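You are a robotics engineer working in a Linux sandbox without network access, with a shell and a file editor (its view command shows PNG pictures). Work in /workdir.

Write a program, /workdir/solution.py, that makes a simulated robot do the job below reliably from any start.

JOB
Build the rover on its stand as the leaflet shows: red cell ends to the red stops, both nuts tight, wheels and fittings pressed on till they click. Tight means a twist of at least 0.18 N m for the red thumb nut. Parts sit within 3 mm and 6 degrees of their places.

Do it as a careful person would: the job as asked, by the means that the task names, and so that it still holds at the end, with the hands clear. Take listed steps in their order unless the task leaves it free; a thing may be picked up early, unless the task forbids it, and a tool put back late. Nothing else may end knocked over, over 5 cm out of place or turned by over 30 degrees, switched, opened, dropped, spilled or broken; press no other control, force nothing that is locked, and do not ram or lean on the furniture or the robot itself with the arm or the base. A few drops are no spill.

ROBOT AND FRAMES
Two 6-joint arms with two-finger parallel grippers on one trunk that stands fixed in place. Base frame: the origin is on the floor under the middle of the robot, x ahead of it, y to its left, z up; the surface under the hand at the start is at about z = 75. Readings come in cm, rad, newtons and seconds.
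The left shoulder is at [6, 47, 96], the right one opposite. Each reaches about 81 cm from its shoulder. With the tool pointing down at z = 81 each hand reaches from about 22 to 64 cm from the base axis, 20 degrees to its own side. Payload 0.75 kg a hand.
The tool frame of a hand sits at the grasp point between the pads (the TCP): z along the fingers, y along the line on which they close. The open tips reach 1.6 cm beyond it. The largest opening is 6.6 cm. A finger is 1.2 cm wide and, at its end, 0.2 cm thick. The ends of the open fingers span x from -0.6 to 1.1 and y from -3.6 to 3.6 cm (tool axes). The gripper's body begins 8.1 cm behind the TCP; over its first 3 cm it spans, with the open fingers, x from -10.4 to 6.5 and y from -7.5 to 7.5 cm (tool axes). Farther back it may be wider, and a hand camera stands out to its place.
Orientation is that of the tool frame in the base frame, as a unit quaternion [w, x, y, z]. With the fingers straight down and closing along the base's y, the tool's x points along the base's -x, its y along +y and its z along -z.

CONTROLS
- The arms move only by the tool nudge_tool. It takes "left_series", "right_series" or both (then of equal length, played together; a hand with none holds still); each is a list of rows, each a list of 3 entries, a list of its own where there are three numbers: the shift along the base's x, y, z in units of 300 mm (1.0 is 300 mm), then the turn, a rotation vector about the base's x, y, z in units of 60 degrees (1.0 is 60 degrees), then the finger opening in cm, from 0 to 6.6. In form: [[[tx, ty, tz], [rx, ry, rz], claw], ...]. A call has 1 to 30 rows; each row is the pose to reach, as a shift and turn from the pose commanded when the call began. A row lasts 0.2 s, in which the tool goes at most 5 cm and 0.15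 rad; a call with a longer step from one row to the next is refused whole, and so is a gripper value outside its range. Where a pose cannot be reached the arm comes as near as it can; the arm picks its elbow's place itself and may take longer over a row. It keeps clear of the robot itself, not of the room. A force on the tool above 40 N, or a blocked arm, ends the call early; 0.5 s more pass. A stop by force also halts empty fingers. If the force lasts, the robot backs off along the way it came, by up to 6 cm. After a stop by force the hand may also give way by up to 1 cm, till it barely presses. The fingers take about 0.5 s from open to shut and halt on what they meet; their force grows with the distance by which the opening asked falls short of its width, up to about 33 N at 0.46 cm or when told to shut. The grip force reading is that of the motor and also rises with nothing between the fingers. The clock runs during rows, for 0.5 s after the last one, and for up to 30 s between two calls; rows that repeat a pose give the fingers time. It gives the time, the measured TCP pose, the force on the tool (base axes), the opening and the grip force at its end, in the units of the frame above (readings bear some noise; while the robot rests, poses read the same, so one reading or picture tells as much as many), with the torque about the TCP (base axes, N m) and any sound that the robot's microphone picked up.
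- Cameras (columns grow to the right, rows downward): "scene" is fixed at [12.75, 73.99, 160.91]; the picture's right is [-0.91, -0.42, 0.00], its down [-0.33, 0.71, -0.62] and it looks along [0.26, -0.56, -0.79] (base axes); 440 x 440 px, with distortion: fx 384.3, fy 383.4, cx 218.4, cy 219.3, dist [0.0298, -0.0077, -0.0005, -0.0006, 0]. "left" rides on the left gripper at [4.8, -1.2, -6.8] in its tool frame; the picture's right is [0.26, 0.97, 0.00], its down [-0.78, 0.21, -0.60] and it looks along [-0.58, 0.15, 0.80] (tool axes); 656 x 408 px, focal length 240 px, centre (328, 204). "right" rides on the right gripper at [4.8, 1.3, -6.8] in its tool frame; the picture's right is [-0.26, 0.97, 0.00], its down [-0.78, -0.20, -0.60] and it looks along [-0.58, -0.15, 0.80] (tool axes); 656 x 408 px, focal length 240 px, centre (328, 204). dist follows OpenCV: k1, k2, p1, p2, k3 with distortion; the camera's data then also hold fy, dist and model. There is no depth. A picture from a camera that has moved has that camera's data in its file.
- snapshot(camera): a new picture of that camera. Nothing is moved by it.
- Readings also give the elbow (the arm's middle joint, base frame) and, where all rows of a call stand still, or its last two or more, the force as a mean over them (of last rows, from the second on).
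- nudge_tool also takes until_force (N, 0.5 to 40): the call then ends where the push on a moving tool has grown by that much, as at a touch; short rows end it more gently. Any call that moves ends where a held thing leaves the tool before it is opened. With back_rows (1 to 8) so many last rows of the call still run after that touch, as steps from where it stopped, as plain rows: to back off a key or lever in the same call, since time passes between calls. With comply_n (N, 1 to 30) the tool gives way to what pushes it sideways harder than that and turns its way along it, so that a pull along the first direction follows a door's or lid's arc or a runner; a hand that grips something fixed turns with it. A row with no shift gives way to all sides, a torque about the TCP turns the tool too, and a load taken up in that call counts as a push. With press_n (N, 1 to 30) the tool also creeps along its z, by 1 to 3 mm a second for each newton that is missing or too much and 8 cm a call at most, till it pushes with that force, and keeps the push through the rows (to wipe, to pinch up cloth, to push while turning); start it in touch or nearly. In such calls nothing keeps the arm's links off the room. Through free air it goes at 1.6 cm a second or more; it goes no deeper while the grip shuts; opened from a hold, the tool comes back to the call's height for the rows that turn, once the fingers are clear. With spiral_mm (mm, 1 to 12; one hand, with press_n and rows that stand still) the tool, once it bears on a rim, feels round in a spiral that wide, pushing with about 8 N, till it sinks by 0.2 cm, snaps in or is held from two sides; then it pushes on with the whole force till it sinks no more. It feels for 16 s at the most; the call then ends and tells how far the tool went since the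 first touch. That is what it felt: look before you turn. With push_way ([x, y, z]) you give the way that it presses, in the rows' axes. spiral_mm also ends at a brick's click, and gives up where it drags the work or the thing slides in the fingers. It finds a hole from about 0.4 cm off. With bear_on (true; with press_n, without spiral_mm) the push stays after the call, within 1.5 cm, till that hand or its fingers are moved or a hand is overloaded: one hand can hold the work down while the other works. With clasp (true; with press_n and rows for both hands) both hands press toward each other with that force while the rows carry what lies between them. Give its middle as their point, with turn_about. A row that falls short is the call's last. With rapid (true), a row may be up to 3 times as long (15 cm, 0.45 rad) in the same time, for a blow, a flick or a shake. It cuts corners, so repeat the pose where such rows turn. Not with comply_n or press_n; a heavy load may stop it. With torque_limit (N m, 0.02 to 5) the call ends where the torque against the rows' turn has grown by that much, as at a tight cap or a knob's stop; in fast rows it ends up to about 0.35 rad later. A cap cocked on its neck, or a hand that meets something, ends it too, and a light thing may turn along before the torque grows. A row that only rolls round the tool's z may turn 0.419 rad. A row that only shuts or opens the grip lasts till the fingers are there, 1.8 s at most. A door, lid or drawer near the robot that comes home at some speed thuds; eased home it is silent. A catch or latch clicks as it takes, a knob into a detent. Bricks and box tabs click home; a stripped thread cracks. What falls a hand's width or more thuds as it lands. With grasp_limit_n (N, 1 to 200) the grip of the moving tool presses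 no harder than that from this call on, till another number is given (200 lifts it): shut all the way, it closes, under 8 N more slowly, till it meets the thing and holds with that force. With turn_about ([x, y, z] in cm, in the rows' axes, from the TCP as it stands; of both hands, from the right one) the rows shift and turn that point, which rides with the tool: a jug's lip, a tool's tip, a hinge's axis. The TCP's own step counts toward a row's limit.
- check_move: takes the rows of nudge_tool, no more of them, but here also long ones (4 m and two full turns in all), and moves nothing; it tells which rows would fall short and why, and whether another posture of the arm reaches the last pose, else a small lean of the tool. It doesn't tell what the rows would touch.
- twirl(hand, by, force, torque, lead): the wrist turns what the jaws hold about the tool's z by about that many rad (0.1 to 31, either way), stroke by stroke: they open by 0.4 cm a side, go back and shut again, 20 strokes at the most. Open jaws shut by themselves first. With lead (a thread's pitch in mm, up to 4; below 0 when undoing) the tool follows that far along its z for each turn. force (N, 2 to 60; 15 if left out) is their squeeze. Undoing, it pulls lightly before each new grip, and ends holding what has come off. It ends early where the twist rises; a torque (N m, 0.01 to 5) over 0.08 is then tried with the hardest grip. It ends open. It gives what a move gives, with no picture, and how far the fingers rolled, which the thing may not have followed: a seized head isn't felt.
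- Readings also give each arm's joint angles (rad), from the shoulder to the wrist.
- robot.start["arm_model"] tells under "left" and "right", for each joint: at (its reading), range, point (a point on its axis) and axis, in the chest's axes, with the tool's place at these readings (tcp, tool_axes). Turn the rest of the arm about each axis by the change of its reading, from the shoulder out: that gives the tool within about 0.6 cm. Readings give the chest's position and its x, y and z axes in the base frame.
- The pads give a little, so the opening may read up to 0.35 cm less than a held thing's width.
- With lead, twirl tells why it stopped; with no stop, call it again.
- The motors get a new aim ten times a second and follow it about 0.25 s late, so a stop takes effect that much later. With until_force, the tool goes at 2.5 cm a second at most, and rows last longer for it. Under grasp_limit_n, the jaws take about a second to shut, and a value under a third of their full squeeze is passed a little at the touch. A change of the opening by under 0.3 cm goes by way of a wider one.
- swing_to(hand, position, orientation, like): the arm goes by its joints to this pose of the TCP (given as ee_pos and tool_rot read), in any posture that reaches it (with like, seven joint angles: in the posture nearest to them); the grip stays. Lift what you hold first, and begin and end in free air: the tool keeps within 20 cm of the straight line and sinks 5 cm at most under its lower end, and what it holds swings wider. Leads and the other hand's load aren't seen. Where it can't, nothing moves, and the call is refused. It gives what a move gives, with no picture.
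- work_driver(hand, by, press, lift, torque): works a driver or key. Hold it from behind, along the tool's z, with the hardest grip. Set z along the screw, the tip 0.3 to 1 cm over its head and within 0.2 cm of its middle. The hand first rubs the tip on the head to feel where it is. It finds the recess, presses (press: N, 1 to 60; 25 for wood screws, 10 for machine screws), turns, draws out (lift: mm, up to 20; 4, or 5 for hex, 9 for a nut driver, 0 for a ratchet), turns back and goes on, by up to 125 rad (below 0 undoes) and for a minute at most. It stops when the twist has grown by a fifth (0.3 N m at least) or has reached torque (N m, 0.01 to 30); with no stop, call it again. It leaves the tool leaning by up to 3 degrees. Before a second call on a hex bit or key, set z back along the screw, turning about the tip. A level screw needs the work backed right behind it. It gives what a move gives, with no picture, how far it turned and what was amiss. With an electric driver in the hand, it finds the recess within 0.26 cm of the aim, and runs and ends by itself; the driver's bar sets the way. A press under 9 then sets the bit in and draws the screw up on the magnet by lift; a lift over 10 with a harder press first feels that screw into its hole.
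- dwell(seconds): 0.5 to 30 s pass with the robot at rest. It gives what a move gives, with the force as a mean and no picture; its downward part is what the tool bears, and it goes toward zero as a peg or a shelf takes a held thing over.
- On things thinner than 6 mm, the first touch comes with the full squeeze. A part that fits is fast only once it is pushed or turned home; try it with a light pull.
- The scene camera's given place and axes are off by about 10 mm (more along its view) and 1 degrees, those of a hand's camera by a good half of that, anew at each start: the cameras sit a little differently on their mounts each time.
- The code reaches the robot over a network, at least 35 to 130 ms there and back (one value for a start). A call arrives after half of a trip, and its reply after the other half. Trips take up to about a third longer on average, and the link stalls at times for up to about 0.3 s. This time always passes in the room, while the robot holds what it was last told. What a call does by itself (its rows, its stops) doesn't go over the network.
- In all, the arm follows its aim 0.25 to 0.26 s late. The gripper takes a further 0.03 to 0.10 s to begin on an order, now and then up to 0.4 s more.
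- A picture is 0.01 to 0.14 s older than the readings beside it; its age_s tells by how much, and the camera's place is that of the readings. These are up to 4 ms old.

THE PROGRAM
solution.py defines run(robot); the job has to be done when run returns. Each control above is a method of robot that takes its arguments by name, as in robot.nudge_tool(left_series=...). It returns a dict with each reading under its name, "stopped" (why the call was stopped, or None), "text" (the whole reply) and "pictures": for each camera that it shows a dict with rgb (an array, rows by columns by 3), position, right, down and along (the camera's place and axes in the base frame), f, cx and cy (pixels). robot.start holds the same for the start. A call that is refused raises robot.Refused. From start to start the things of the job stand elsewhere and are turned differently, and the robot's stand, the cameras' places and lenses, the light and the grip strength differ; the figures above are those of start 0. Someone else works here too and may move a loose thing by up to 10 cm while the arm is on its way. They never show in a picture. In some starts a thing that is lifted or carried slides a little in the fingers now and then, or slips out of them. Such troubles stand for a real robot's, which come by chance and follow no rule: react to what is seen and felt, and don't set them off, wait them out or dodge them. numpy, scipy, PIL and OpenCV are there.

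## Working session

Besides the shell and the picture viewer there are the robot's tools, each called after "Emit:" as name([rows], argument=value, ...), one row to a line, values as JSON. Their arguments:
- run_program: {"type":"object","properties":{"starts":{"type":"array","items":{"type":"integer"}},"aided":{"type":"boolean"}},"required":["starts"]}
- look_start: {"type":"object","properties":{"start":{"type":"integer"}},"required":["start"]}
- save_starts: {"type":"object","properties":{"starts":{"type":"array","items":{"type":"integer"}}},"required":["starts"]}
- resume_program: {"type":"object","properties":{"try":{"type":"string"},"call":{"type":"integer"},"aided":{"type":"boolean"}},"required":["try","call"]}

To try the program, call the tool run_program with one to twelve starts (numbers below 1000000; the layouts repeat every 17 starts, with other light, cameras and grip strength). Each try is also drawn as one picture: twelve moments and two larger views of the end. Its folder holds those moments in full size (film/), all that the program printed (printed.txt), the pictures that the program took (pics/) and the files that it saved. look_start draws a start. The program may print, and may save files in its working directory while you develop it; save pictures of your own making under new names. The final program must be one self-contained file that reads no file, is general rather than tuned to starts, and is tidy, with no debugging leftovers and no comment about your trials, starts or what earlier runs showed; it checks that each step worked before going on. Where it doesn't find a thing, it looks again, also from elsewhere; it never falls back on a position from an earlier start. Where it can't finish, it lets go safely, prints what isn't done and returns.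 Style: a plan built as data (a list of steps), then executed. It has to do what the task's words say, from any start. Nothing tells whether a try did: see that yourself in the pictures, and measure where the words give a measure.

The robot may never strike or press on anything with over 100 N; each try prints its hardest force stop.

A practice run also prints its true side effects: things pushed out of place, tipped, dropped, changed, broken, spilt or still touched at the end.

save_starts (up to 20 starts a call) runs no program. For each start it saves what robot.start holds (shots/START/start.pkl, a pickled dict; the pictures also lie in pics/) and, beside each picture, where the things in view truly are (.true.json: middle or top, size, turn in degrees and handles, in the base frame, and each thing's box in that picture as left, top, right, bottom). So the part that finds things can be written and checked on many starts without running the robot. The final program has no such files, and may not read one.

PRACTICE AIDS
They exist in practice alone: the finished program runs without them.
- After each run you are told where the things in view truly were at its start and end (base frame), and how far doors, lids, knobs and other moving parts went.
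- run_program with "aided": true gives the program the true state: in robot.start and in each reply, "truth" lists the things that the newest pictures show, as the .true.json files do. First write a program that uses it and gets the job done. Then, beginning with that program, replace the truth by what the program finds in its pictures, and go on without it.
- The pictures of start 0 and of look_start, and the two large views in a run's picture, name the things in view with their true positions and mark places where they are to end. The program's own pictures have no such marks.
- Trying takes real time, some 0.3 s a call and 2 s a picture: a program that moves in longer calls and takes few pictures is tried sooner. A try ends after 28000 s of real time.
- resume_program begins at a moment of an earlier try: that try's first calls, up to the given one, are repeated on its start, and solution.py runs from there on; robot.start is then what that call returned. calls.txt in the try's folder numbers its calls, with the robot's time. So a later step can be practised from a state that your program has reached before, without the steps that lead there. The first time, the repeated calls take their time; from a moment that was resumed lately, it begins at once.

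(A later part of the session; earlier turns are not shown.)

```bash
cd /workdir; cat src/e_world.py
```

```text
# ---------------------------------------------------------------- what is known, and how well

def lever(offset):
    """Turns a step about one point into the same step about the point that lies offset from it."""
    x, y, z = offset
    out = np.eye(6)
    out[:3, 3:] = [[0, z, -y], [-z, 0, x], [y, -x, 0]]
    return out


def both(axes):
    return np.kron(np.eye(2), axes[:3, :3])


class Filter:
    """A Kalman filter over the errors of all frames: the arms, their cameras and the things."""

    def __init__(self):
        self.covariance, self.frames = np.zeros((0, 0)), []

    def enrol(self, frame, covariance):
        old = len(self.covariance)
        self.covariance = np.pad(self.covariance, (0, len(covariance)))
        self.covariance[old:, old:] = covariance
        self.frames.append(frame)
        return slice(old, len(self.covariance))

    def rewrite(self, slot, slopes, noise):
        """Makes the errors in a slot a linear function of the present errors, plus noise."""
        rows = slopes @ self.covariance
        own = rows @ slopes.T + noise
        self.covariance[slot], self.covariance[:, slot] = rows, rows.T
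        self.covariance[slot, slot] = own

    def correct(self, slopes, information, pull):
        shared = self.covariance @ slopes.T
        gain = shared @ np.linalg.inv(np.eye(len(slopes)) + information @ slopes @ shared)
        self.covariance -= gain @ information @ shared.T
        self.covariance = (self.covariance + self.covariance.T) / 2
        change = gain @ pull
        for frame in self.frames:
            frame.adjust(change[frame.slot])


class Frame:
    """An estimated pose that rides on a parent frame, or stands in the room if it has none."""

    def __init__(self, estimator, parent, local, covariance):
        self.filter, self.parent, self.local = estimator, parent, local
        self.slot = estimator.enrol(self, covariance)

    @property
    def pose(self):
        return self.local if self.parent is None else self.parent.pose @ self.local

    def adjust(self, change):
        self.local = moved(self.local, change)

    def slopes(self, about):
        """The frame's step about a point, for unit errors in the filter."""
        if self.parent is None:
            out, axes = np.zeros((6, len(self.filter.covariance))), np.eye(4)
        else:
            out, axes = self.parent.slopes(about), self.parent.pose
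        out[:, self.slot] += lever(about - self.pose[:3, 3]) @ both(axes)
        return out

    def doubt(self, other, about=None):
        """Slopes and covariance of this frame's step as seen from another."""
        about = self.pose[:3, 3] if about is None else about
        slopes = self.slopes(about) - (0 if other is None else other.slopes(about))
        return slopes, slopes @ self.filter.covariance @ slopes.T

    def attach(self, parent, noise):
        """Lets the frame ride on another from now on; the noise is in base axes."""
        outer = np.eye(4) if parent is None else parent.pose
        axes = both(outer).T
        self.filter.rewrite(self.slot, axes @ self.doubt(parent)[0], axes @ noise @ axes.T)
        self.parent, self.local = parent, inv(outer) @ self.pose

    def loosen(self, noise):
        """Lets the frame have moved by some amount, given in base axes."""
        axes = np.eye(6) if self.parent is None else both(self.parent.pose).T
        self.filter.covariance[self.slot, self.slot] += axes @ noise @ axes.T

    def reset(self, parent, local, covariance):
        self.parent, self.local = parent, local
        self.filter.rewrite(self.slot, np.zeros((6, len(self.filter.covariance))), covariance)

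    def measure(self, other, found, guess, covariance, floor):
        """Takes in a fit, made from a guess with that covariance, whose own error is at least floor."""
        pull = found.information @ step_between(self.pose, found.pose) + np.linalg.solve(covariance, step_between(guess, found.pose))
        damping = np.linalg.inv(np.eye(6) + found.information @ floor)
        self.filter.correct(self.doubt(other)[0], damping @ found.information, damping @ pull)

    def confine(self, where, covariance):
        """Takes in that the frame's parent holds it near some pose."""
        self.measure(self.parent, Fit(where, information=np.linalg.inv(covariance)), where, covariance, 0 * covariance)


class ToolFrame(Frame):
    """The true pose of a tool: its reading, corrected for the joints' offsets and a small local error."""

    OFFSETS, WOBBLE = np.eye(6) * (1.7 * DEG) ** 2, spread(0.08, 0.25)

    def __init__(self, estimator, linkage):
        self.filter, self.linkage, self.parent = estimator, linkage, None
        self.offsets, self.wobble, self.joints, self.read, self.local = np.zeros(6), np.zeros(6), None, None, None
        self.slot = estimator.enrol(self, np.kron(np.diag([1, 0]), self.OFFSETS) + np.kron(np.diag([0, 1]), self.WOBBLE))

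    def take(self, joints, place):
        if self.joints is not None:
            travel = np.abs(joints - self.joints).max()
            kept = np.exp(-travel / 0.5 - 0.02 * (travel > 0.0025))
            slopes = np.zeros((6, len(self.filter.covariance)))
            slot = slice(self.slot.start + 6, self.slot.stop)
            slopes[:, slot] = kept * np.eye(6)
            self.filter.rewrite(slot, slopes, (1 - kept ** 2) * self.WOBBLE)
            self.wobble = kept * self.wobble
        self.read = pose(place, self.linkage.tool(joints)[:3, :3])
        exact = self.linkage.joints(self.read)
        self.joints = exact if np.abs(exact - joints).max() < 0.01 else joints
        self.adjust(np.zeros(12))

    def adjust(self, change):
        self.offsets, self.wobble = self.offsets + change[:6], self.wobble + change[6:]
        if self.joints is not None:
            bent = self.linkage.tool(self.joints + self.offsets) @ inv(self.linkage.tool(self.joints))
            self.local = moved(bent @ self.read, self.wobble)

    def joints_for(self, tools):
        """The joint readings at which the tool truly has some poses."""
        tools = np.array(tools)
        tools[..., :3, 3] -= self.wobble[:3]
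        tools[..., :3, :3] = turn(-self.wobble[3:]) @ tools[..., :3, :3]
        return self.linkage.joints(tools) - self.offsets

    def pose_at(self, joints):
        return moved(self.linkage.tool(joints + self.offsets), self.wobble)

    def slopes(self, about):
        out = np.zeros((6, len(self.filter.covariance)))
        out[:, self.slot] = lever(about - self.local[:3, 3]) @ np.c_[self.linkage.jacobian(self.joints + self.offsets), np.eye(6)]
        return out


class Thing(Frame):
    def __init__(self, estimator, kind):
        super().__init__(estimator, None, np.eye(4), np.eye(6))
        self.kind, self.credit, self.false_alarms = kind, 0.0, 0
        self.taken_from, self.lost, self.sought, self.fitted = None, False, False, False

    @property
    def middle(self):
        return carry(self.pose, self.kind.middle)

    def solids(self):
        return placed(self.kind.solids, self.pose)

    def spin(self, toward):
        """Turns the frame as near to some pose as the thing's symmetry allows."""
        own = inv(self.pose) @ toward
        angle = np.arctan2(own[1, 0] - own[0, 1], own[0, 0] + own[1, 1])
        self.local = self.local @ rot_z(angle if self.kind.round else PI * round(angle / PI))

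    def might_be(self, where, seen_from):
        offset = carry(where, self.kind.middle) - self.middle
        covariance = self.doubt(seen_from, self.middle)[1][:3, :3] + 0.4 ** 2 * np.eye(3)
        axes = [2] if self.kind.round else [0, 1, 2]
        alike = (np.abs if self.kind is STAND else np.array)((where[:3, axes] * self.pose[:3, axes]).sum(0))
        return offset @ np.linalg.solve(covariance, offset) < 16 and alike.min() > 0.9


class Candidate:
    """A fit of some kind of thing in one view."""

    def __init__(self, quality, found, guess, covariance, camera, toppled=False):
        self.quality, self.found, self.guess, self.covariance, self.camera = quality, found, guess, covariance, camera
        self.toppled = toppled

    def seen_from(self, camera):
        """Fit, guess and covariance for a newer estimate of the camera's pose."""
        since = camera @ inv(self.camera)
        axes, old = both(since), self.found
        found = Fit(since @ old.pose, old.score, old.count, axes @ old.information @ axes.T)
        return found, since @ self.guess, axes @ self.covariance @ axes.T


def camera_of(picture):
    axes = np.array([picture[name] for name in ("right", "down", "along")]).T
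    return pose(picture["position"], Rotation.from_matrix(axes).as_matrix())


class Eye:
    """A hand's tool frame and the camera that rides on it."""

    MOUNT = spread([0.35, 0.3, 0.6], 0.45)

    def __init__(self, estimator, side, reply):
        self.side, self.linkage = side, Linkage(side)
        self.tool = ToolFrame(estimator, self.linkage)
        self.take(reply)
        self.mount = inv(self.tool.read) @ camera_of(reply["pictures"][side])
        self.lens = Frame(estimator, self.tool, self.mount, self.MOUNT)
        self.greys, self.calibrations = [], 0

    def take(self, reply):
        self.tool.take(np.delete(reply[self.side + "_joint angles"], 2), reply[self.side + "_ee_pos"])
        self.gap = reply[self.side + "_finger_gap"]

    def aim(self, view):
        """Gives a view the newest estimate of where it was taken from."""
        view.camera = self.lens.pose
        view.blockers = placed(fingers(self.gap) + knuckles(self.gap), self.tool.pose)

    def view(self, picture):
        read = camera_of(picture) @ inv(self.mount)
        self.tool.take(self.linkage.joints(read), read[:3, 3])
        pixels = picture["rgb"][::4, ::4].reshape(-1, 3).astype(float)
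        pale = pixels[(pixels.max(1) > 70) & (pixels.min(1) > 0.65 * pixels.max(1))]
        if len(pale) > 500 and len(self.greys) < 12:
            self.greys.append(np.median(pale, 0))
        view = View(picture, self.lens.pose, GREY / np.median(self.greys or [GREY], 0))
        self.aim(view)
        view.block(view.blockers)
        return view

    def calibrate(self, view):
        """Finds the camera's place on the hand from the outline of the fingers."""
        view.camera, view.blockers = self.lens.pose, []
        tool = self.tool.pose
        covariance = 1.5 * self.tool.doubt(self.lens)[1] + spread(0.03, 0.1)
        ends = fingers(self.gap, (TIP[2], -2.2))
        guesses = [moved(tool, np.linalg.cholesky(covariance) @ offset)
                   for offset in np.random.default_rng(0).normal(size=(4, 6)) * [[0], [.7], [.7], [.7]]]
        found, guess = max(((fit([view], ends, guess, covariance, rounds=4, riders=fingers(self.gap, (-2.2, -6))), guess)
                            for guess in guesses), key=lambda pair: pair[0].score)
        if found.score > 0.62:
            self.tool.measure(self.lens, found, guess, covariance, spread([0.04, 0.03, 0.08], 0.4))
        self.aim(view)
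        view.block(view.blockers)
        return found.score


def sight_errors(camera, kind, where, quality):
    """The least error of a thing's pose as found in one picture."""
    middle = carry(where, kind.middle)
    way = middle - camera[:3, 3]
    across = 0.3 * norm(way) / 240 / min(quality, 1) ** 2.5
    floor = spread(across, 1.5 * across / kind.size / DEG)
    floor[:3, :3] += np.outer(way, way) * (across / kind.size) ** 2
    arm = lever(where[:3, 3] - middle)
    return arm @ floor @ arm.T


SURE, LIKELY = 0.76, 0.5


class World:
    """The things that were found, and how pictures bear on them."""

    def __init__(self):
        self.filter, self.chart = Filter(), Chart()
        self.things, self.hints, self.vacant = [], [], []

    def of(self, kind):
        return [thing for thing in self.things if thing.kind is kind]

    def riders(self, base):
        """The parts that are fitted on a thing, or on one another upon it."""
        direct = [thing for thing in self.things if thing.parent is base]
        return direct + [rider for thing in direct for rider in self.riders(thing)]

    def in_front(self, view, middle, size, without=(), only_seen=False):
        """The solids of the things that may hide a ball."""
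        eye, out = view.camera[:3, 3], []
        way, distance = unit(middle - eye), norm(middle - eye)
        for thing in view.seen if only_seen else self.things:
            offset = thing.middle - eye
            along = offset @ way
            if thing not in without and along - thing.kind.size < distance + size \
                    and norm(offset - along * way) < thing.kind.size + size * max(along, 0) / distance + 0.5:
                out += thing.solids()
        return out

    def load(self, thing):
        """The solids of the parts that are fitted on a thing, in its own frame."""
        return [solid for rider in self.riders(thing) for solid in placed(rider.kind.solids, inv(thing.pose) @ rider.pose)]

    def observe(self, eye, view, thing, least=0.62, slacks=((0, 0),), mover=None):
        """Measures a thing where it is believed to be, give or take the first slack (cm, degrees) that fits well.

        The slack is the thing's own, or that of a mover on which it rides.
        Tells True if it is seen, False if it isn't there, and None if the picture doesn't tell."""
        eye.aim(view)
        kind, where = thing.kind, thing.pose
        if (thing.middle - view.camera[:3, 3]) @ view.camera[:3, 2] < 1:
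            return None
        riders, load = (self.riders(thing), self.load(thing)) if kind is not STAND else ([], [])
        others = self.in_front(view, thing.middle, kind.size, [thing, *riders])
        share = filling(view, kind, where, others)[1]
        sideways = view.camera[:3, :2].T @ thing.doubt(eye.lens, thing.middle)[1][:3, :3] @ view.camera[:3, :2]
        vague = np.sqrt(np.trace(sideways)) > 0.05 * norm(thing.middle - view.camera[:3, 3])
        if share < min(0.15, 1 / kind.size) or vague and not isinstance(thing.parent, ToolFrame):
            return None
        fits = []
        for slack in (spread(*amounts) for amounts in slacks):
            covariance = 3 * thing.doubt(eye.lens)[1] + spread(0.04, 0.4) + slack
            found = fit([view], kind.solids + load, where, covariance, others)
            quality = found.score * filling(view, kind, found.pose, others + placed(load, found.pose))[0] / kind.clarity
            fits.append((quality * (found.count >= 16) * 0.8 ** len(fits), quality, found, covariance, slack))
            if quality > max(least, 0.55) and found.count >= 16:
                break
        _, quality, found, covariance, slack = max(fits, key=lambda entry: entry[0])
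        self.last = found, quality, share
        if found.count < 16 or quality < least:
            return False if found.count and quality < (0.65 * least if share > 0.5 else 0.1 * (found.count >= 24)) else None
        (mover or thing).loosen(slack)
        thing.measure(eye.lens, found, where, covariance, sight_errors(view.camera, kind, where, quality * share ** 0.3))
        thing.credit += quality * share
        view.seen += [thing] * (thing not in view.seen)
        return True

    def track(self, eye, view, thing, point, mover):
        """Measures a thing by what it and its load show round one point; the mover on which it rides may have slid."""
        eye.aim(view)
        where, solids = thing.pose, thing.kind.solids + self.load(thing)
        near = [solid for solid in solids if solid.distance(carry(inv(where), point[None]))[0] < 4]
        others = self.in_front(view, thing.middle, thing.kind.size, [thing, *self.riders(thing)])
        fits = []
        for handicap, slack in ((0, spread(0, 0)), (0.05, spread((0.45, 0.45, 0.2), (0.5, 0.5, 2.5)))):
            covariance = 3 * thing.doubt(eye.lens)[1] + spread(0.12, 0.5) + slack
            found = fit([view], near, where, covariance, others, riders=[solid for solid in solids if solid not in near])
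            fits.append((found.score - handicap, found, covariance, slack))
        score, found, covariance, slack = max(fits, key=lambda entry: entry[0])
        if found.count < 40 or score < 0.28:
            return False
        mover.loosen(slack)
        arm = lever(where[:3, 3] - point)
        thing.measure(eye.lens, found, where, covariance, arm @ spread(0.11, 0.7) @ arm.T)
        self.last = found, score, 0
        return True

    def refit(self, view, thing, guess, covariance):
        """A thing's fit from a guess, or None if it would be out of sight there."""
        kind = thing.kind
        others = self.in_front(view, carry(guess, kind.middle), kind.size, [thing])
        if filling(view, kind, guess, others)[1] < 0.3:
            return None
        found = fit([view], kind.solids, guess, covariance, others)
        return Candidate(found.score * filling(view, kind, found.pose, others)[0] / kind.clarity, found, guess, covariance, view.camera)

    def check_ends(self, eye, view, thing):
        """Turns a thing end for end if the picture suits that better."""
        eye.aim(view)
        found = [self.refit(view, thing, guess, spread(0.25, 3)) for guess in [thing.pose] + thing.kind.twins(thing.pose)]
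        if None not in found and found[-1].quality > found[0].quality + 0.04:
            self.adopt(eye, view, thing, found[-1], True, True)

    def candidates(self, eye, view, kind, rests, wanted, without=None, rise=0.0, tilt=2.5):
        """Fits of a kind of thing that lies in view, at some rise over the table and give or take a tilt; the likeliest first."""
        eye.aim(view)
        out, camera = [], view.camera[:3, 3]
        taken = view.cover([s for thing in view.seen for s in thing.solids() if not rise or s.corners[:, 2].max() > TABLE + rise + 1.5])
        for rest in rests:
            guesses = scan(view, kind, rest, rise, wanted, taken, 2 + kind.count)
            for guess in guesses + [other for guess in guesses[:kind.count + 1] for other in kind.twins(guess)]:
                middle = carry(guess, kind.middle)
                others = self.in_front(view, middle, kind.size, [without], True)
                if filling(view, kind, guess, others)[1] < 0.4:
                    continue
                own = eye.lens.doubt(None, middle)[1]
                way = (middle - camera) / (camera[2] - middle[2]) * np.sqrt(own[2, 2] + (0.8 if rise else 0.3))
                covariance = spread(0.3 + 0.03 * kind.size, (tilt, tilt, 7))
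                covariance[:3, :3] += np.outer(way, way)
                covariance[3:5, 3:5] += own[3:5, 3:5]
                arm = lever(guess[:3, 3] - middle)
                covariance = arm @ covariance @ arm.T
                for depth in (0, -1.2, 1.2) if norm(way) * kind.size > 8 else (0,):
                    start = pose(depth * way) @ guess
                    found = fit([view], kind.solids, start, covariance, others, rounds=4, tries=2500)
                    fill, share = filling(view, kind, found.pose, others)
                    if found.count >= 20 and share > (0.5 if kind.size > 8 else 0.65):
                        quality = found.score * fill / kind.clarity * min(1, 0.5 + 0.7 * share)
                        out.append(Candidate(quality, found, start, covariance, view.camera, rest > 0))
        return sorted(out, key=lambda candidate: 0.08 * candidate.toppled - candidate.quality)

    def overlapping(self, kind, where):
        """The known things that fill some of the room which such a thing would take."""
        apart = [norm(thing.middle - carry(where, kind.middle)) for thing in self.things]
        return [thing for thing, distance in zip(self.things, apart) if distance < 1.7 or distance < thing.kind.size + kind.size
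                and (thing.kind.hull.distance(carry(inv(thing.pose) @ where, kind.coarse)) < 0.3).mean() > 0.3]

    def nearby(self, eye, view, thing, fallen):
        """Fits of a thing near where it was; a fallen one may lie aslant, or upon others."""
        kind, was, out = thing.kind, thing.middle, []
        others = [other for other in self.things if other is not thing and norm(other.middle - was) < 18 + other.kind.size]
        for other in others:
            if other not in view.seen:
                self.observe(eye, view, other)
        points = np.concatenate([np.zeros((1, 3))] + [carry(other.pose, other.kind.coarse) for other in others])
        for rise in (0, 2.5, 5, 7.5) if fallen else (0,):
            props = cKDTree(points[(points[:, 2] > TABLE + rise - 1) | (points[:, 2] == 0), :2])

            def wanted(cells):
                return (np.linalg.norm((cells - was)[:, :2], axis=1) < 16) & ((props.query(cells[:, :2])[0] < 0.7 * kind.size) | (rise == 0))

            out += self.candidates(eye, view, kind, range(len(kind.rests)), wanted, thing, rise, 7 if fallen else 2.5)
        return out

    def adopt(self, eye, view, thing, candidate, afresh, fallen=False):
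        """Measures a thing by a candidate; afresh forgets all but that it lies level on the table, which a fallen one need not."""
        eye.aim(view)
        found, guess, covariance = candidate.seen_from(view.camera)
        kind = thing.kind
        if afresh:
            height, lean = kind.flatness
            rest = max(kind.rests, key=lambda rest: rest[2, :3] @ guess[2, :3])
            level = pose(carry(found.pose, kind.middle), turn_onto(found.pose[:3, :3] @ rest[2, :3], UP) @ found.pose[:3, :3])
            level[2, 3] = TABLE + kind.raised + carry(rest, kind.middle)[2]
            if fallen:
                off = step_between(level, found.pose @ pose(kind.middle))
                height, lean = max(height, 3 * (abs(off[2]) - 0.7)), max(lean, 3 * (norm(off[3:]) / DEG - lean - 1))
            thing.reset(None, level @ pose(-kind.middle), spread((20, 20, height), (lean, lean, 40)))
            thing.credit = 0
        elif kind.round or kind is STAND:
            thing.spin(found.pose)
        floor = sight_errors(view.camera, kind, found.pose, 0.85 * candidate.quality)
        thing.measure(eye.lens, found, guess, covariance, floor)
        thing.credit += candidate.quality
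        view.seen += [thing] * (thing not in view.seen)

    def discover(self, eye, view, kind, rests, least):
        """Takes in the things of a kind that a view shows and that weren't yet seen in it; least is the bar for missing ones.

        The bar is higher for one that lies toppled, or where such a thing was looked for in vain."""
        for candidate in self.candidates(eye, view, kind, rests, lambda cells: cells[:, 0] > 0):
            eye.aim(view)
            where = candidate.seen_from(view.camera)[0].pose
            rivals = self.overlapping(kind, where)
            if any(rival in view.seen for rival in rivals):
                continue
            doubted = candidate.toppled or any(other is kind and norm(place - carry(where, kind.middle)) < 4 for other, place in self.vacant)
            merit = candidate.quality - 0.2 * doubted
            if merit < (least if len(self.of(kind)) < kind.count else SURE):
                if merit > 0.4:
                    self.hints.append((merit, kind, where))
                continue
            same = [thing for thing in self.of(kind) if thing not in view.seen and thing.might_be(where, eye.lens)]
            if len(same) == 1:
                self.adopt(eye, view, same[0], candidate, False)
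            elif not same and all(rival.credit < candidate.quality * (3 if rival.kind is kind else 1) for rival in rivals):
                self.things = [thing for thing in self.things if thing not in rivals] + [Thing(self.filter, kind)]
                self.adopt(eye, view, self.things[-1], candidate, True)
```

```bash
cd /workdir; cat src/e_zchart.py src/f_arm.py src/g_planner.py
```

```text
class Chart:
    """The table from above, in cells of 1 cm: where it is bare, and where the leaflet's easel stands."""

    CELLS = np.stack(np.meshgrid(np.arange(*AREA[0]), np.arange(*AREA[1]), TABLE, indexing="ij"), -1)[:, :, 0]

    def __init__(self):
        self.bare, self.paper = np.zeros(self.CELLS.shape[:2], bool), np.zeros(self.CELLS.shape[:2])
        self.easel = np.zeros((0, 3))

    def cell(self, points):
        at = np.rint(points[..., :2] - self.CELLS[0, 0, :2]).astype(int).clip(0, np.array(self.bare.shape) - 1)
        return at[..., 0], at[..., 1]

    def add(self, view):
        pixels, offsets = view.project(self.CELLS), self.CELLS - view.camera[:3, 3]
        spots, distance = view.spot(pixels), np.linalg.norm(offsets, axis=2)
        seen = view.open(pixels) & (offsets @ view.camera[:3, 2] > 3)
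        colours = view.soft[spots]
        pale = (colours.min(2) > 0.75 * colours.max(2)) & (colours.max(2) > 70)
        calm = cv2.blur(view.edges[0].max(0), (5, 5))[spots] < 0.12
        self.bare |= seen & pale & calm & (distance < 42)
        warmth = (colours[..., 0] - colours[..., 1]) / (colours.max(2) + 20)
        self.paper += seen * (ramp(warmth, 0.01, 0.04) * (2 - calm) - pale * calm) * ramp(distance, 70, 30)

    def find_easel(self):
        """Puts points on the sheet whose foot has paper behind it and none before or beside it."""
        paper, best = np.tanh(self.paper), (-np.inf, None)
        along, across = (a.ravel() for a in np.meshgrid(np.arange(-23.5, 24), np.arange(-3.5, 5)))
        inside = np.where((np.abs(along) < 20.5) & (across > 0), 1, -1)
        feet = self.CELLS[(self.CELLS[..., 0] > 58) & (np.abs(self.CELLS[..., 1] - 20) < 25)]
        for yaw in np.arange(-28, 29, 2) * DEG:
            scores = paper[self.cell(feet[:, None] + carry(rot_z(yaw), np.c_[across, along, 0 * along]))] @ inside
            best = max(best, (scores.max(), pose(feet[scores.argmax()]) @ rot_z(yaw)), key=lambda entry: entry[0])
        self.easel = carry(best[1], [(0.25 * z - 1, y, z) for z in range(32) for y in range(-22, 23)])

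    def room(self):
        """For each cell, how far it is to the nearest one that isn't bare."""
        return cv2.distanceTransform(np.pad(self.bare, 1).astype(np.uint8), cv2.DIST_L2, 5)[1:-1, 1:-1]

    def grazing(self, tool, gap):
        """The cost of the hand's body hanging low over rims, holders and other clutter."""
        corners = carry(tool, hand_shape(round(gap, 1))[1][16:])
        return 3 * (ramp(corners[:, 2] - TABLE, 2.6, 1.2) * (self.room()[self.cell(corners)] < 1.5)).max()


# ---------------------------------------------------------------- moving an arm

class Trouble(Exception):
    """Something didn't go as planned; the step may be tried anew."""


class Arm(Eye):
    """Moves by joint readings. Friction leaves each joint behind its command, so the rows lead by that much."""

    PLAY = np.array([4.5, 3.0, 5.8, 1.1, 0.7, 3.0]) / 1000
    PLAY_PER_CM = np.array([0, 0.17, 0, 0, 0, 0]) / 1000
    SAG = np.array([0, 19.0, 8.4, 0.5, 2.0, -1.3]) / 1000
    SCATTER = np.array([2.0, 2.0, 3.0, 2.5, 3.0, 3.0]) / 1000
    STIFFNESS = np.array([170, 190, 175, 50, 50, 15.0])

    def __init__(self, robot, estimator, side):
        self.robot = robot
        super().__init__(estimator, side, robot.start)
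        self.claw, self.held, self.grip, self.heard = WIDEST, None, None, ""
        self.command, self.sag, self.sag_doubt, self.adrift = self.joints - self.SAG, self.SAG, np.full(6, 0.012 ** 2), False

    @property
    def joints(self):
        return self.tool.joints

    @property
    def pose(self):
        return self.tool.pose

    @property
    def clicked(self):
        """Whether a part was heard to snap in, and not to pop out since."""
        return self.heard.rfind("snap") > self.heard.rfind("pop")

    def take(self, reply):
        super().take(reply)
        self.force, self.torque = (np.array(reply[self.side + name]) for name in ("_contact_force", "_torque"))

    def call(self, control, **arguments):
        reply = getattr(self.robot, control)(**arguments)
        self.take(reply)
        self.heard += " " + str(reply.get("heard") or "")
        return reply

    def send(self, commands):
        """Leads the commanded joints through some postures; tells why the arm stopped early, if it did."""
        tools, commands = [self.linkage.tool(self.command)], np.clip(commands, LOWEST + 0.002, HIGHEST - 0.002)
        for command in commands:
            tools += list(between(tools[-1], self.linkage.tool(command), 4.9, 0.147))
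        while len(tools) > 1:
            rows = []
            for tool in tools[1:31]:
                step = step_between(tools[0], tool)
                if norm(step[3:]) > 2.8:
                    break
                rows.append([(step[:3] / 30).tolist(), (step[3:] * 3 / PI).tolist(), float(self.claw)])
            reply = self.call("nudge_tool", **{self.side + "_series": rows})
            stopped = reply["stopped"] or next((key for key in reply if "out of reach" in key), None)
            if stopped:
                self.command = self.joints if reply["stopped"] else self.linkage.joints(tools[len(rows)])
                self.sag, self.sag_doubt, self.adrift = self.SAG, np.full(6, 0.025 ** 2), True
                return stopped
            tools = tools[len(rows):]
        self.command = commands[-1]
        return None

    def play(self, posture):
        tool = self.linkage.tool(posture)
        return self.PLAY + self.PLAY_PER_CM * norm((tool[:3, 3] - 12 * tool[:3, 2] - self.linkage.shoulder)[:2])

    def follow(self, path, push=None):
        """Goes through postures, one a row. With push (N, base axes) it is taken to end in touch."""
        lead, last, commands, before = np.zeros(6), self.joints, [], self.joints
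        for posture in path:
            moving = np.abs(posture - last) > 0.0009
            lead, last = np.where(moving, np.sign(posture - last), lead), np.where(moving, posture, last)
            extra = 0 if push is None else self.linkage.jacobian(posture)[:3].T @ push / 100 / self.STIFFNESS
            commands.append(posture - self.sag + lead * self.play(posture) + extra)
        stopped = self.send(commands + commands[-1:])
        travel = np.abs(self.joints - before)
        self.sag_doubt = self.sag_doubt + (0.02 * travel.max()) ** 2 + 0.0009 ** 2
        if not stopped and push is None:
            off = self.joints - self.command - self.sag + lead * self.play(path[-1])
            off += (lead == 0) * np.sign(off) * self.play(path[-1])
            gain = ((lead != 0) | (travel > 0.004)) / (1 + self.SCATTER ** 2 / self.sag_doubt)
            self.learn(self.sag + gain * off, travel.max() > 0.25)
            self.sag_doubt = (1 - gain) * self.sag_doubt
        return stopped

    def learn(self, sag, far):
        """Takes in how the joints lag. After a long move, an odd lag means that the command isn't where it was thought to be."""
        if far and (self.adrift or np.abs(sag - self.SAG).max() > 0.036):
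            self.command, sag, self.adrift = self.command + sag - self.SAG, self.SAG, False
        self.sag = np.clip(sag, self.SAG - 0.06, self.SAG + 0.06)

    def postures(self, tools):
        path = self.tool.joints_for(tools)
        if (path < LOWEST).any() or (path > HIGHEST).any() or (path[:, 2] + self.tool.offsets[2] < CRANK + 0.05).any() \
                or np.abs(np.diff(np.r_[[self.joints], path], axis=0)).max() > 1:
            raise Trouble("a pose is out of reach")
        return path

    def go(self, path, push=None):
        stopped = self.follow(path, push)
        if stopped:
            raise Trouble(f"the {self.side} arm stopped: {stopped}")

    def line(self, target, stride=1.5):
        """Goes straight to a pose through free air."""
        self.go(self.postures(between(self.pose, target, stride, 0.1)))

    def bear(self, *targets, push=(0, 0, 0)):
        """Goes slowly through poses where it may touch something."""
        legs = [between(start, end, 0.3, 0.05) for start, end in zip((self.pose, *targets), targets)]
        self.go(self.postures(np.concatenate(legs)), push)

    def miss(self, target, point=TIP):
        return carry(target, point) - carry(self.pose, point)

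    def settle(self, target, tolerance, along=None, point=TIP):
        """Corrects the pose till a point of the hand is near its aim or meets something; along one direction it may be farther off."""
        sag = self.sag
        for attempt in range(12):
            miss = self.miss(target, point)
            if attempt and max(-self.force @ unit(miss), norm(self.force) - 6) > 8:
                self.sag = sag
                self.relax()
                return
            if along is not None:
                miss -= 0.7 * along * (miss @ along)
            if norm(miss) < tolerance * (1 + attempt / 12) and norm(step_between(self.pose, target)[3:]) < 0.7 * DEG:
                return
            self.line(target)

    def jaws(self, opening):
        self.claw = float(np.clip(opening, 0, WIDEST))
        self.send([self.command])

    def relax(self):
        """Takes the command back to where the arm is, so that it no longer pushes."""
        self.send([self.joints - self.sag])

    def snapshot(self):
        return self.view(self.robot.snapshot(camera=self.side)["pictures"][self.side])


# ---------------------------------------------------------------- grips, and room for the hand

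X, Y, Z = np.eye(3)
SPINS = np.array([rot_z(k * PI / 20) for k in range(40)])


@functools.cache
def hand_shape(gap):
    solids = fingers(gap) + knuckles(gap) + HAND_BODY
    return np.array([s.planes for s in solids]), np.concatenate([s.corners for s in solids])


def clearance(tool, gap, points):
    """How far some points are from the fingers and from the rest of the hand."""
    local = (points - tool[:3, 3]) @ tool[:3, :3]
    local = local[(np.abs(local[:, :2]) < (13, 10)).all(1) & (local[:, 2] < 3.5) & (local[:, 2] > -26)]
    planes = hand_shape(round(gap, 1))[0]
    distance = (local @ planes[..., :3].reshape(-1, 3).T + planes[..., 3].ravel()).reshape(-1, len(planes), 6).max(2)
    return distance[:, :2].min(initial=2), distance[:, 2:].min(initial=2.5)


def headroom(tools, gap):
    """How high the fingers and the rest of the hand are over the table."""
    heights = tools[..., 2, :3] @ hand_shape(round(gap, 1))[1].T + tools[..., 2, 3:] - TABLE
    return heights[..., :16].min(-1), heights[..., 16:].min(-1)


def crowding(finger_room, body_room):
    cost = 2 * ramp(finger_room, 0.35, 0) ** 2 + 3 * ramp(body_room, 2.2, 0.4) ** 2
    return np.where((finger_room > 0) & (body_room > 0.4), cost, np.inf)


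class Grip:
    """A way to hold a thing: the tool's pose in the thing's frame, the thing's width there and the opening before."""

    def __init__(self, tool, width, opening, cost):
        self.tool, self.width, self.opening, self.cost = tool, width, opening, cost


def grips(point, closing, approach, width, depth, leans=(0, 15, -15, 30, -30), room=0.6, cost=0.0, tip=TIP):
    """Grips whose tips pass a point by some depth, leaning about the line on which they close."""
    out = []
    for lean, sign in itertools.product(leans, SIGNS):
        y, z = sign * np.array(closing, float), turn(np.array(closing) * lean * DEG) @ approach
        tool = pose(point + depth * z, np.array([np.cross(y, z), y, z]).T) @ pose(-tip)
        out.append(Grip(tool, width, min(width + 2 * room, WIDEST), cost + (lean / 40) ** 2))
    return out


WIDE, FEW = (0, 15, -15, 30, -30, 42, -42), (0, 20, -20, 38, -38)
FITTING_GRIPS = {
    STAND: grips((0, 0, 0.45), Y, -Z, 5.15, 0.33, (0, 8, -8), 0.55),
    CHASSIS: [g for s in SIGNS for g in grips((6.2 * s, 0, 1.35), X, -Z, 3.3, 0, (0, 15, -15), 0.3)],
    MOTOR: grips((0, 0, 2.6), Y, X, 2.44, 0.5, WIDE, 0.45) + grips((0, 0, 2.6), Y, Z, 2.44, 0.5, (45, -45), cost=1)[:2]
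    + grips((0, 0, 3.6), Y, -Z, 2.5, 0.5, (45,), cost=1),
    CELL: grips((0, 0, 3.25), Y, X, 1.8, 0.4, WIDE, 0.5) + grips((0, 0, 3.6), Y, -Z, 1.8, 0.4, (45,), cost=1),
    BUMPER: [g for lean in WIDE + (50, -50)
             for g in grips((np.clip(0.2 - lean / 75, 0.2, 0.6), 0, max(1.95, 1.85 - lean / 150)), Y, -Z, 3.16, 0, [lean])],
    DECK: [g for a in range(0, 180, 30) for g in grips((2.4, 0, 1.5), rot_z(a * DEG)[:3, 0], -Z, 2.56, 0.3)],
    NUT: grips((0, 0, 1.0), Y, -Z, 2.55, 0.3, (0, 6, -6, 12, -12, 24, -24, 40, -40, 49, -49), tip=TIP * Z),
    SENSOR: grips((-0.54, 0, 2.15), Y, -Z, 4.5, 0.55, (0, 20, -20, 35, 45, 55, 70, 90, 135, -70, -90, -110), 0.45)
    + grips((-0.54, 0, 2.45), Y, -Z, 4.5, 0.45, (-42, -48, -52), 0.45, -1)
    + grips((-0.54, 0, 1.6), Y, -Z, 4.5, 0.35, (-123, -132, -141), 0.45, -8)
    + grips((0.3, 0, 2.15), Y, -Z, 4.45, 0.3, (42, 50, 58), 0.45, 4)
    + [g for s in SIGNS for g in grips((-0.54, 1.75 * s, 2.15), Z, X, 2.1, 0.5, s * np.array([0, -20, -33, -42, -50]), cost=1.5)]
    + [g for s in SIGNS for g in grips((-0.54, 0, 2.15), unit([0, 4.5, 2.1 * s]), X, 4.9, 0.5, (42, -42, 50.5, -50.5), cost=3)],
    BOARD: [g for x in (0, -1.5, 1.5) for g in grips((x, 0, 1.19), Y, -Z, 4.8, 0.45, WIDE + (49, -49), cost=abs(x) / 2)]
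    + grips((0, 0, 1.19), X, -Z, 6.0, 0.45, WIDE, cost=4),
    ANTENNA: grips((0, 0, 2.5), Y, -Z, 1.2, 0.4, WIDE + (55, -55, 70, -70), 0.8),
    LIDAR: grips((0, 0, 2.0), Y, -Z, 4.76, 0.45, WIDE + (50, -50)),
    WHEEL: grips((0, 0, 2.3), Y, X, 5.88, 0.4, (0, 8, -8, 15, -15, 22, -22, 30, -30, 42, -42, 55, -55, 90, -90))
    + grips((-2.55, 0, 2.3), Z, X, 2.2, 0.55, (0, 20, -20, 40, -40), 0.5, 0.8),
}
# By its top end the antenna is offered to the other hand.
OFFER = grips((0, 0, 7.0), Y, -Z, 0.7, 0.45, (-55,), 0.9)[0]
# These only take a thing up, as when it has fallen against another or on its back.
SPARE_GRIPS = {
    MOTOR: [g for z in (0.8, 4.5) for g in grips((0, 0, z), Y, X, 2.46, 0.45, FEW, 0.4, 5)],
    CELL: [g for z in (0.9, 5.6) for g in grips((0, 0, z), Y, X, 1.8, 0.35, FEW, 0.4, 5)],
    BUMPER: [g for s in SIGNS for g in grips((0.33, 3.7 * s, 0.68), X, Z, 2.23, 0.4, FEW[:3], cost=5)]
    + [g for s in SIGNS for t in SIGNS for g in grips((0.05, 3.7 * s, 0.68), Z, t * X, 1.37, 0.25, FEW[:3], cost=5)],
    NUT: grips((0, 0, 0.95), Y, Z, 2.55, 0.25, FEW, cost=5, tip=TIP * Z) + grips((0, 0, 1.1), Y, X, 2.55, 0.3, FEW, cost=5),
    SENSOR: [g for s in SIGNS for g in grips((0.3, 1.32 * s, 2.15), Z, -X, 1.7, 0.45, FEW[:3], cost=5)]
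    + grips((0, 0, 0.75), Y, Z, 1.8, 0.28, FEW[:3], cost=5),
    BOARD: [g for x in (-1.3, 1.3) for g in grips((x, 0, 1.19), Y, Z, 4.8, 0.35, FEW, cost=5)],
    ANTENNA: [OFFER] + grips((0, 0, 6.0), Y, X, 0.75, 0.15, FEW, 0.8, 5),
    LIDAR: grips((0, 0, 1.5), Y, Z, 4.76, 0.45, FEW, cost=5) + grips((0, 0, 2.2), Y, X, 4.76, 0.45, FEW, cost=5),
}
GRIPS = {kind: FITTING_GRIPS[kind] + SPARE_GRIPS.get(kind, []) for kind in KIT}


@functools.cache
def hand_kind(gap):
    """A hand as a thing that the other one must keep clear of, with room for its fingertips to open."""
    tips = [tip for wider in (0.8, 1.6) for tip in fingers(gap + wider, (TIP[2], -0.4))]
    return Kind("hand", 0, fingers(gap) + tips + knuckles(gap) + HAND_BODY, "black", 1, [])


def hand_pose(arm, kind, grip, where, obstacles, run_up=None):
    """The least cost of holding a thing at some pose by some grip, and the tool's pose for that."""
    tools = where @ (SPINS if kind.round else SPINS[:1]) @ grip.tool
    back = tools.copy()
    back[:, :3, 3] -= 3.5 * tools[:, :3, 2] if run_up is None else run_up
    costs = strain(arm.tool.joints_for(tools)) + 0.3 * strain(arm.tool.joints_for(back)) + grip.cost / 2
    costs += 2.5 * (1 + tools[:, 2, 2]) + crowding(*headroom(tools, grip.opening))
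    costs += 1.5 * ramp(unit(tools[:, :3, :3] @ (arm.mount[:3, 3] - TIP))[:, 2], 0.6, 0.1)
    best = np.inf, None
    for k in np.argsort(costs):
        if costs[k] >= best[0]:
            break
        room = np.minimum(clearance(tools[k], grip.opening, obstacles), clearance(back[k], grip.opening, obstacles))
        if run_up is None and 0 < room[0] and room[1] <= 0.4:
            steeper = tools[k], tools[k] @ shift(z=-2), shift(z=2) @ back[k]
            room = np.min([clearance(tool, grip.opening, obstacles) for tool in steeper], 0)
        if costs[k] + crowding(*room) < best[0]:
            best = costs[k] + crowding(*room), tools[k]
    return best


def joint_way(arm, postures):
    """Rows along straight lines of the joints, from the present posture through some others."""
    path = [arm.joints]
    for posture in postures:
        start = path[-1]
        tools = [arm.linkage.tool(start + (posture - start) * share) for share in np.linspace(0, 1, 7)]
        steps = np.array([step_between(a, b) for a, b in zip(tools, tools[1:])])
        count = int(6 * max(np.linalg.norm(steps[:, :3], axis=1).max() / 4.2, np.linalg.norm(steps[:, 3:], axis=1).max() / 0.13)) + 1
        path += [start + (posture - start) * (k + 1) / count for k in range(count)]
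    return np.array(path[1:-1] + [path[-1] + (path[-2] - path[-1]) * share for share in (0.4, 0.1, 0)])


def way_room(arm, path, obstacles, height=0.8):
    """For each posture on a path, how far the hand and what it holds stay from some points and from a height over the table."""
    rooms = []
    for posture in path:
        tool = arm.tool.pose_at(posture)
        room = min(*clearance(tool, max(arm.gap, arm.claw), obstacles), *headroom(tool, WIDEST))
        if arm.held is not None:
            kind, where = arm.held.kind, tool @ arm.held.local
            near = obstacles[np.linalg.norm(obstacles - carry(where, kind.middle), axis=1) < kind.size + 2.5]
            room = min(room, kind.hull.distance(carry(inv(where), near)).min(initial=2.5) - 0.2,
                       carry(where, kind.hull.corners)[:, 2].min() - TABLE - height)
        rooms.append(room)
    return np.array(rooms)


def plan_way(arm, target, obstacles):
    """A path of postures to a tool pose that keeps clear of some points, over them if need be."""
    goal, best = arm.tool.joints_for(target), (-np.inf, None)
    if np.maximum(LOWEST - goal, goal - HIGHEST).max() > 0.2 or headroom(target, WIDEST)[1] < 0:
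        raise Trouble("a pose is out of reach")
    ends, end_rooms = np.array([arm.pose[:2, 3], target[:2, 3]]), way_room(arm, [arm.joints, goal], obstacles) - 0.1
    inward = unit((arm.linkage.shoulder - (target[:3, 3] + arm.pose[:3, 3]) / 2) * [1, 1, 0])
    for rise, pull in ((0, 0), (2, 0), (5, 0), (9, 0), (5, 6), (13, 6), (9, 13), (16, 13)):
        level = max(target[2, 3], arm.pose[2, 3]) + rise
        vias = []
        for end in (arm.pose, target) if rise else ():
            for extra in (0, 2, 4, 7, 10):
                via = arm.tool.joints_for(pose((pull + extra) * inward + (level - end[2, 3]) * UP) @ end)
                if np.isfinite(strain(via)):
                    vias.append(via)
                    break
        path = joint_way(arm, vias + [goal])
        fine = np.concatenate([path, (path + np.r_[[arm.joints], path[:-1]]) / 2])
        away = np.linalg.norm(np.array([arm.tool.pose_at(posture)[:2, 3] for posture in fine])[:, None] - ends, axis=2)
        rooms = way_room(arm, fine, obstacles)
        margin = (rooms - np.minimum((end_rooms + 0.25 * away).min(1), 1.9)).min()
        if margin >= 0:
            return path
        if rooms.min() >= min(*end_rooms, 0.5):
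            best = max(best, (margin, path), key=lambda entry: entry[0])
    if best[1] is None:
        raise Trouble("no clear way for the hand")
    return best[1]
```

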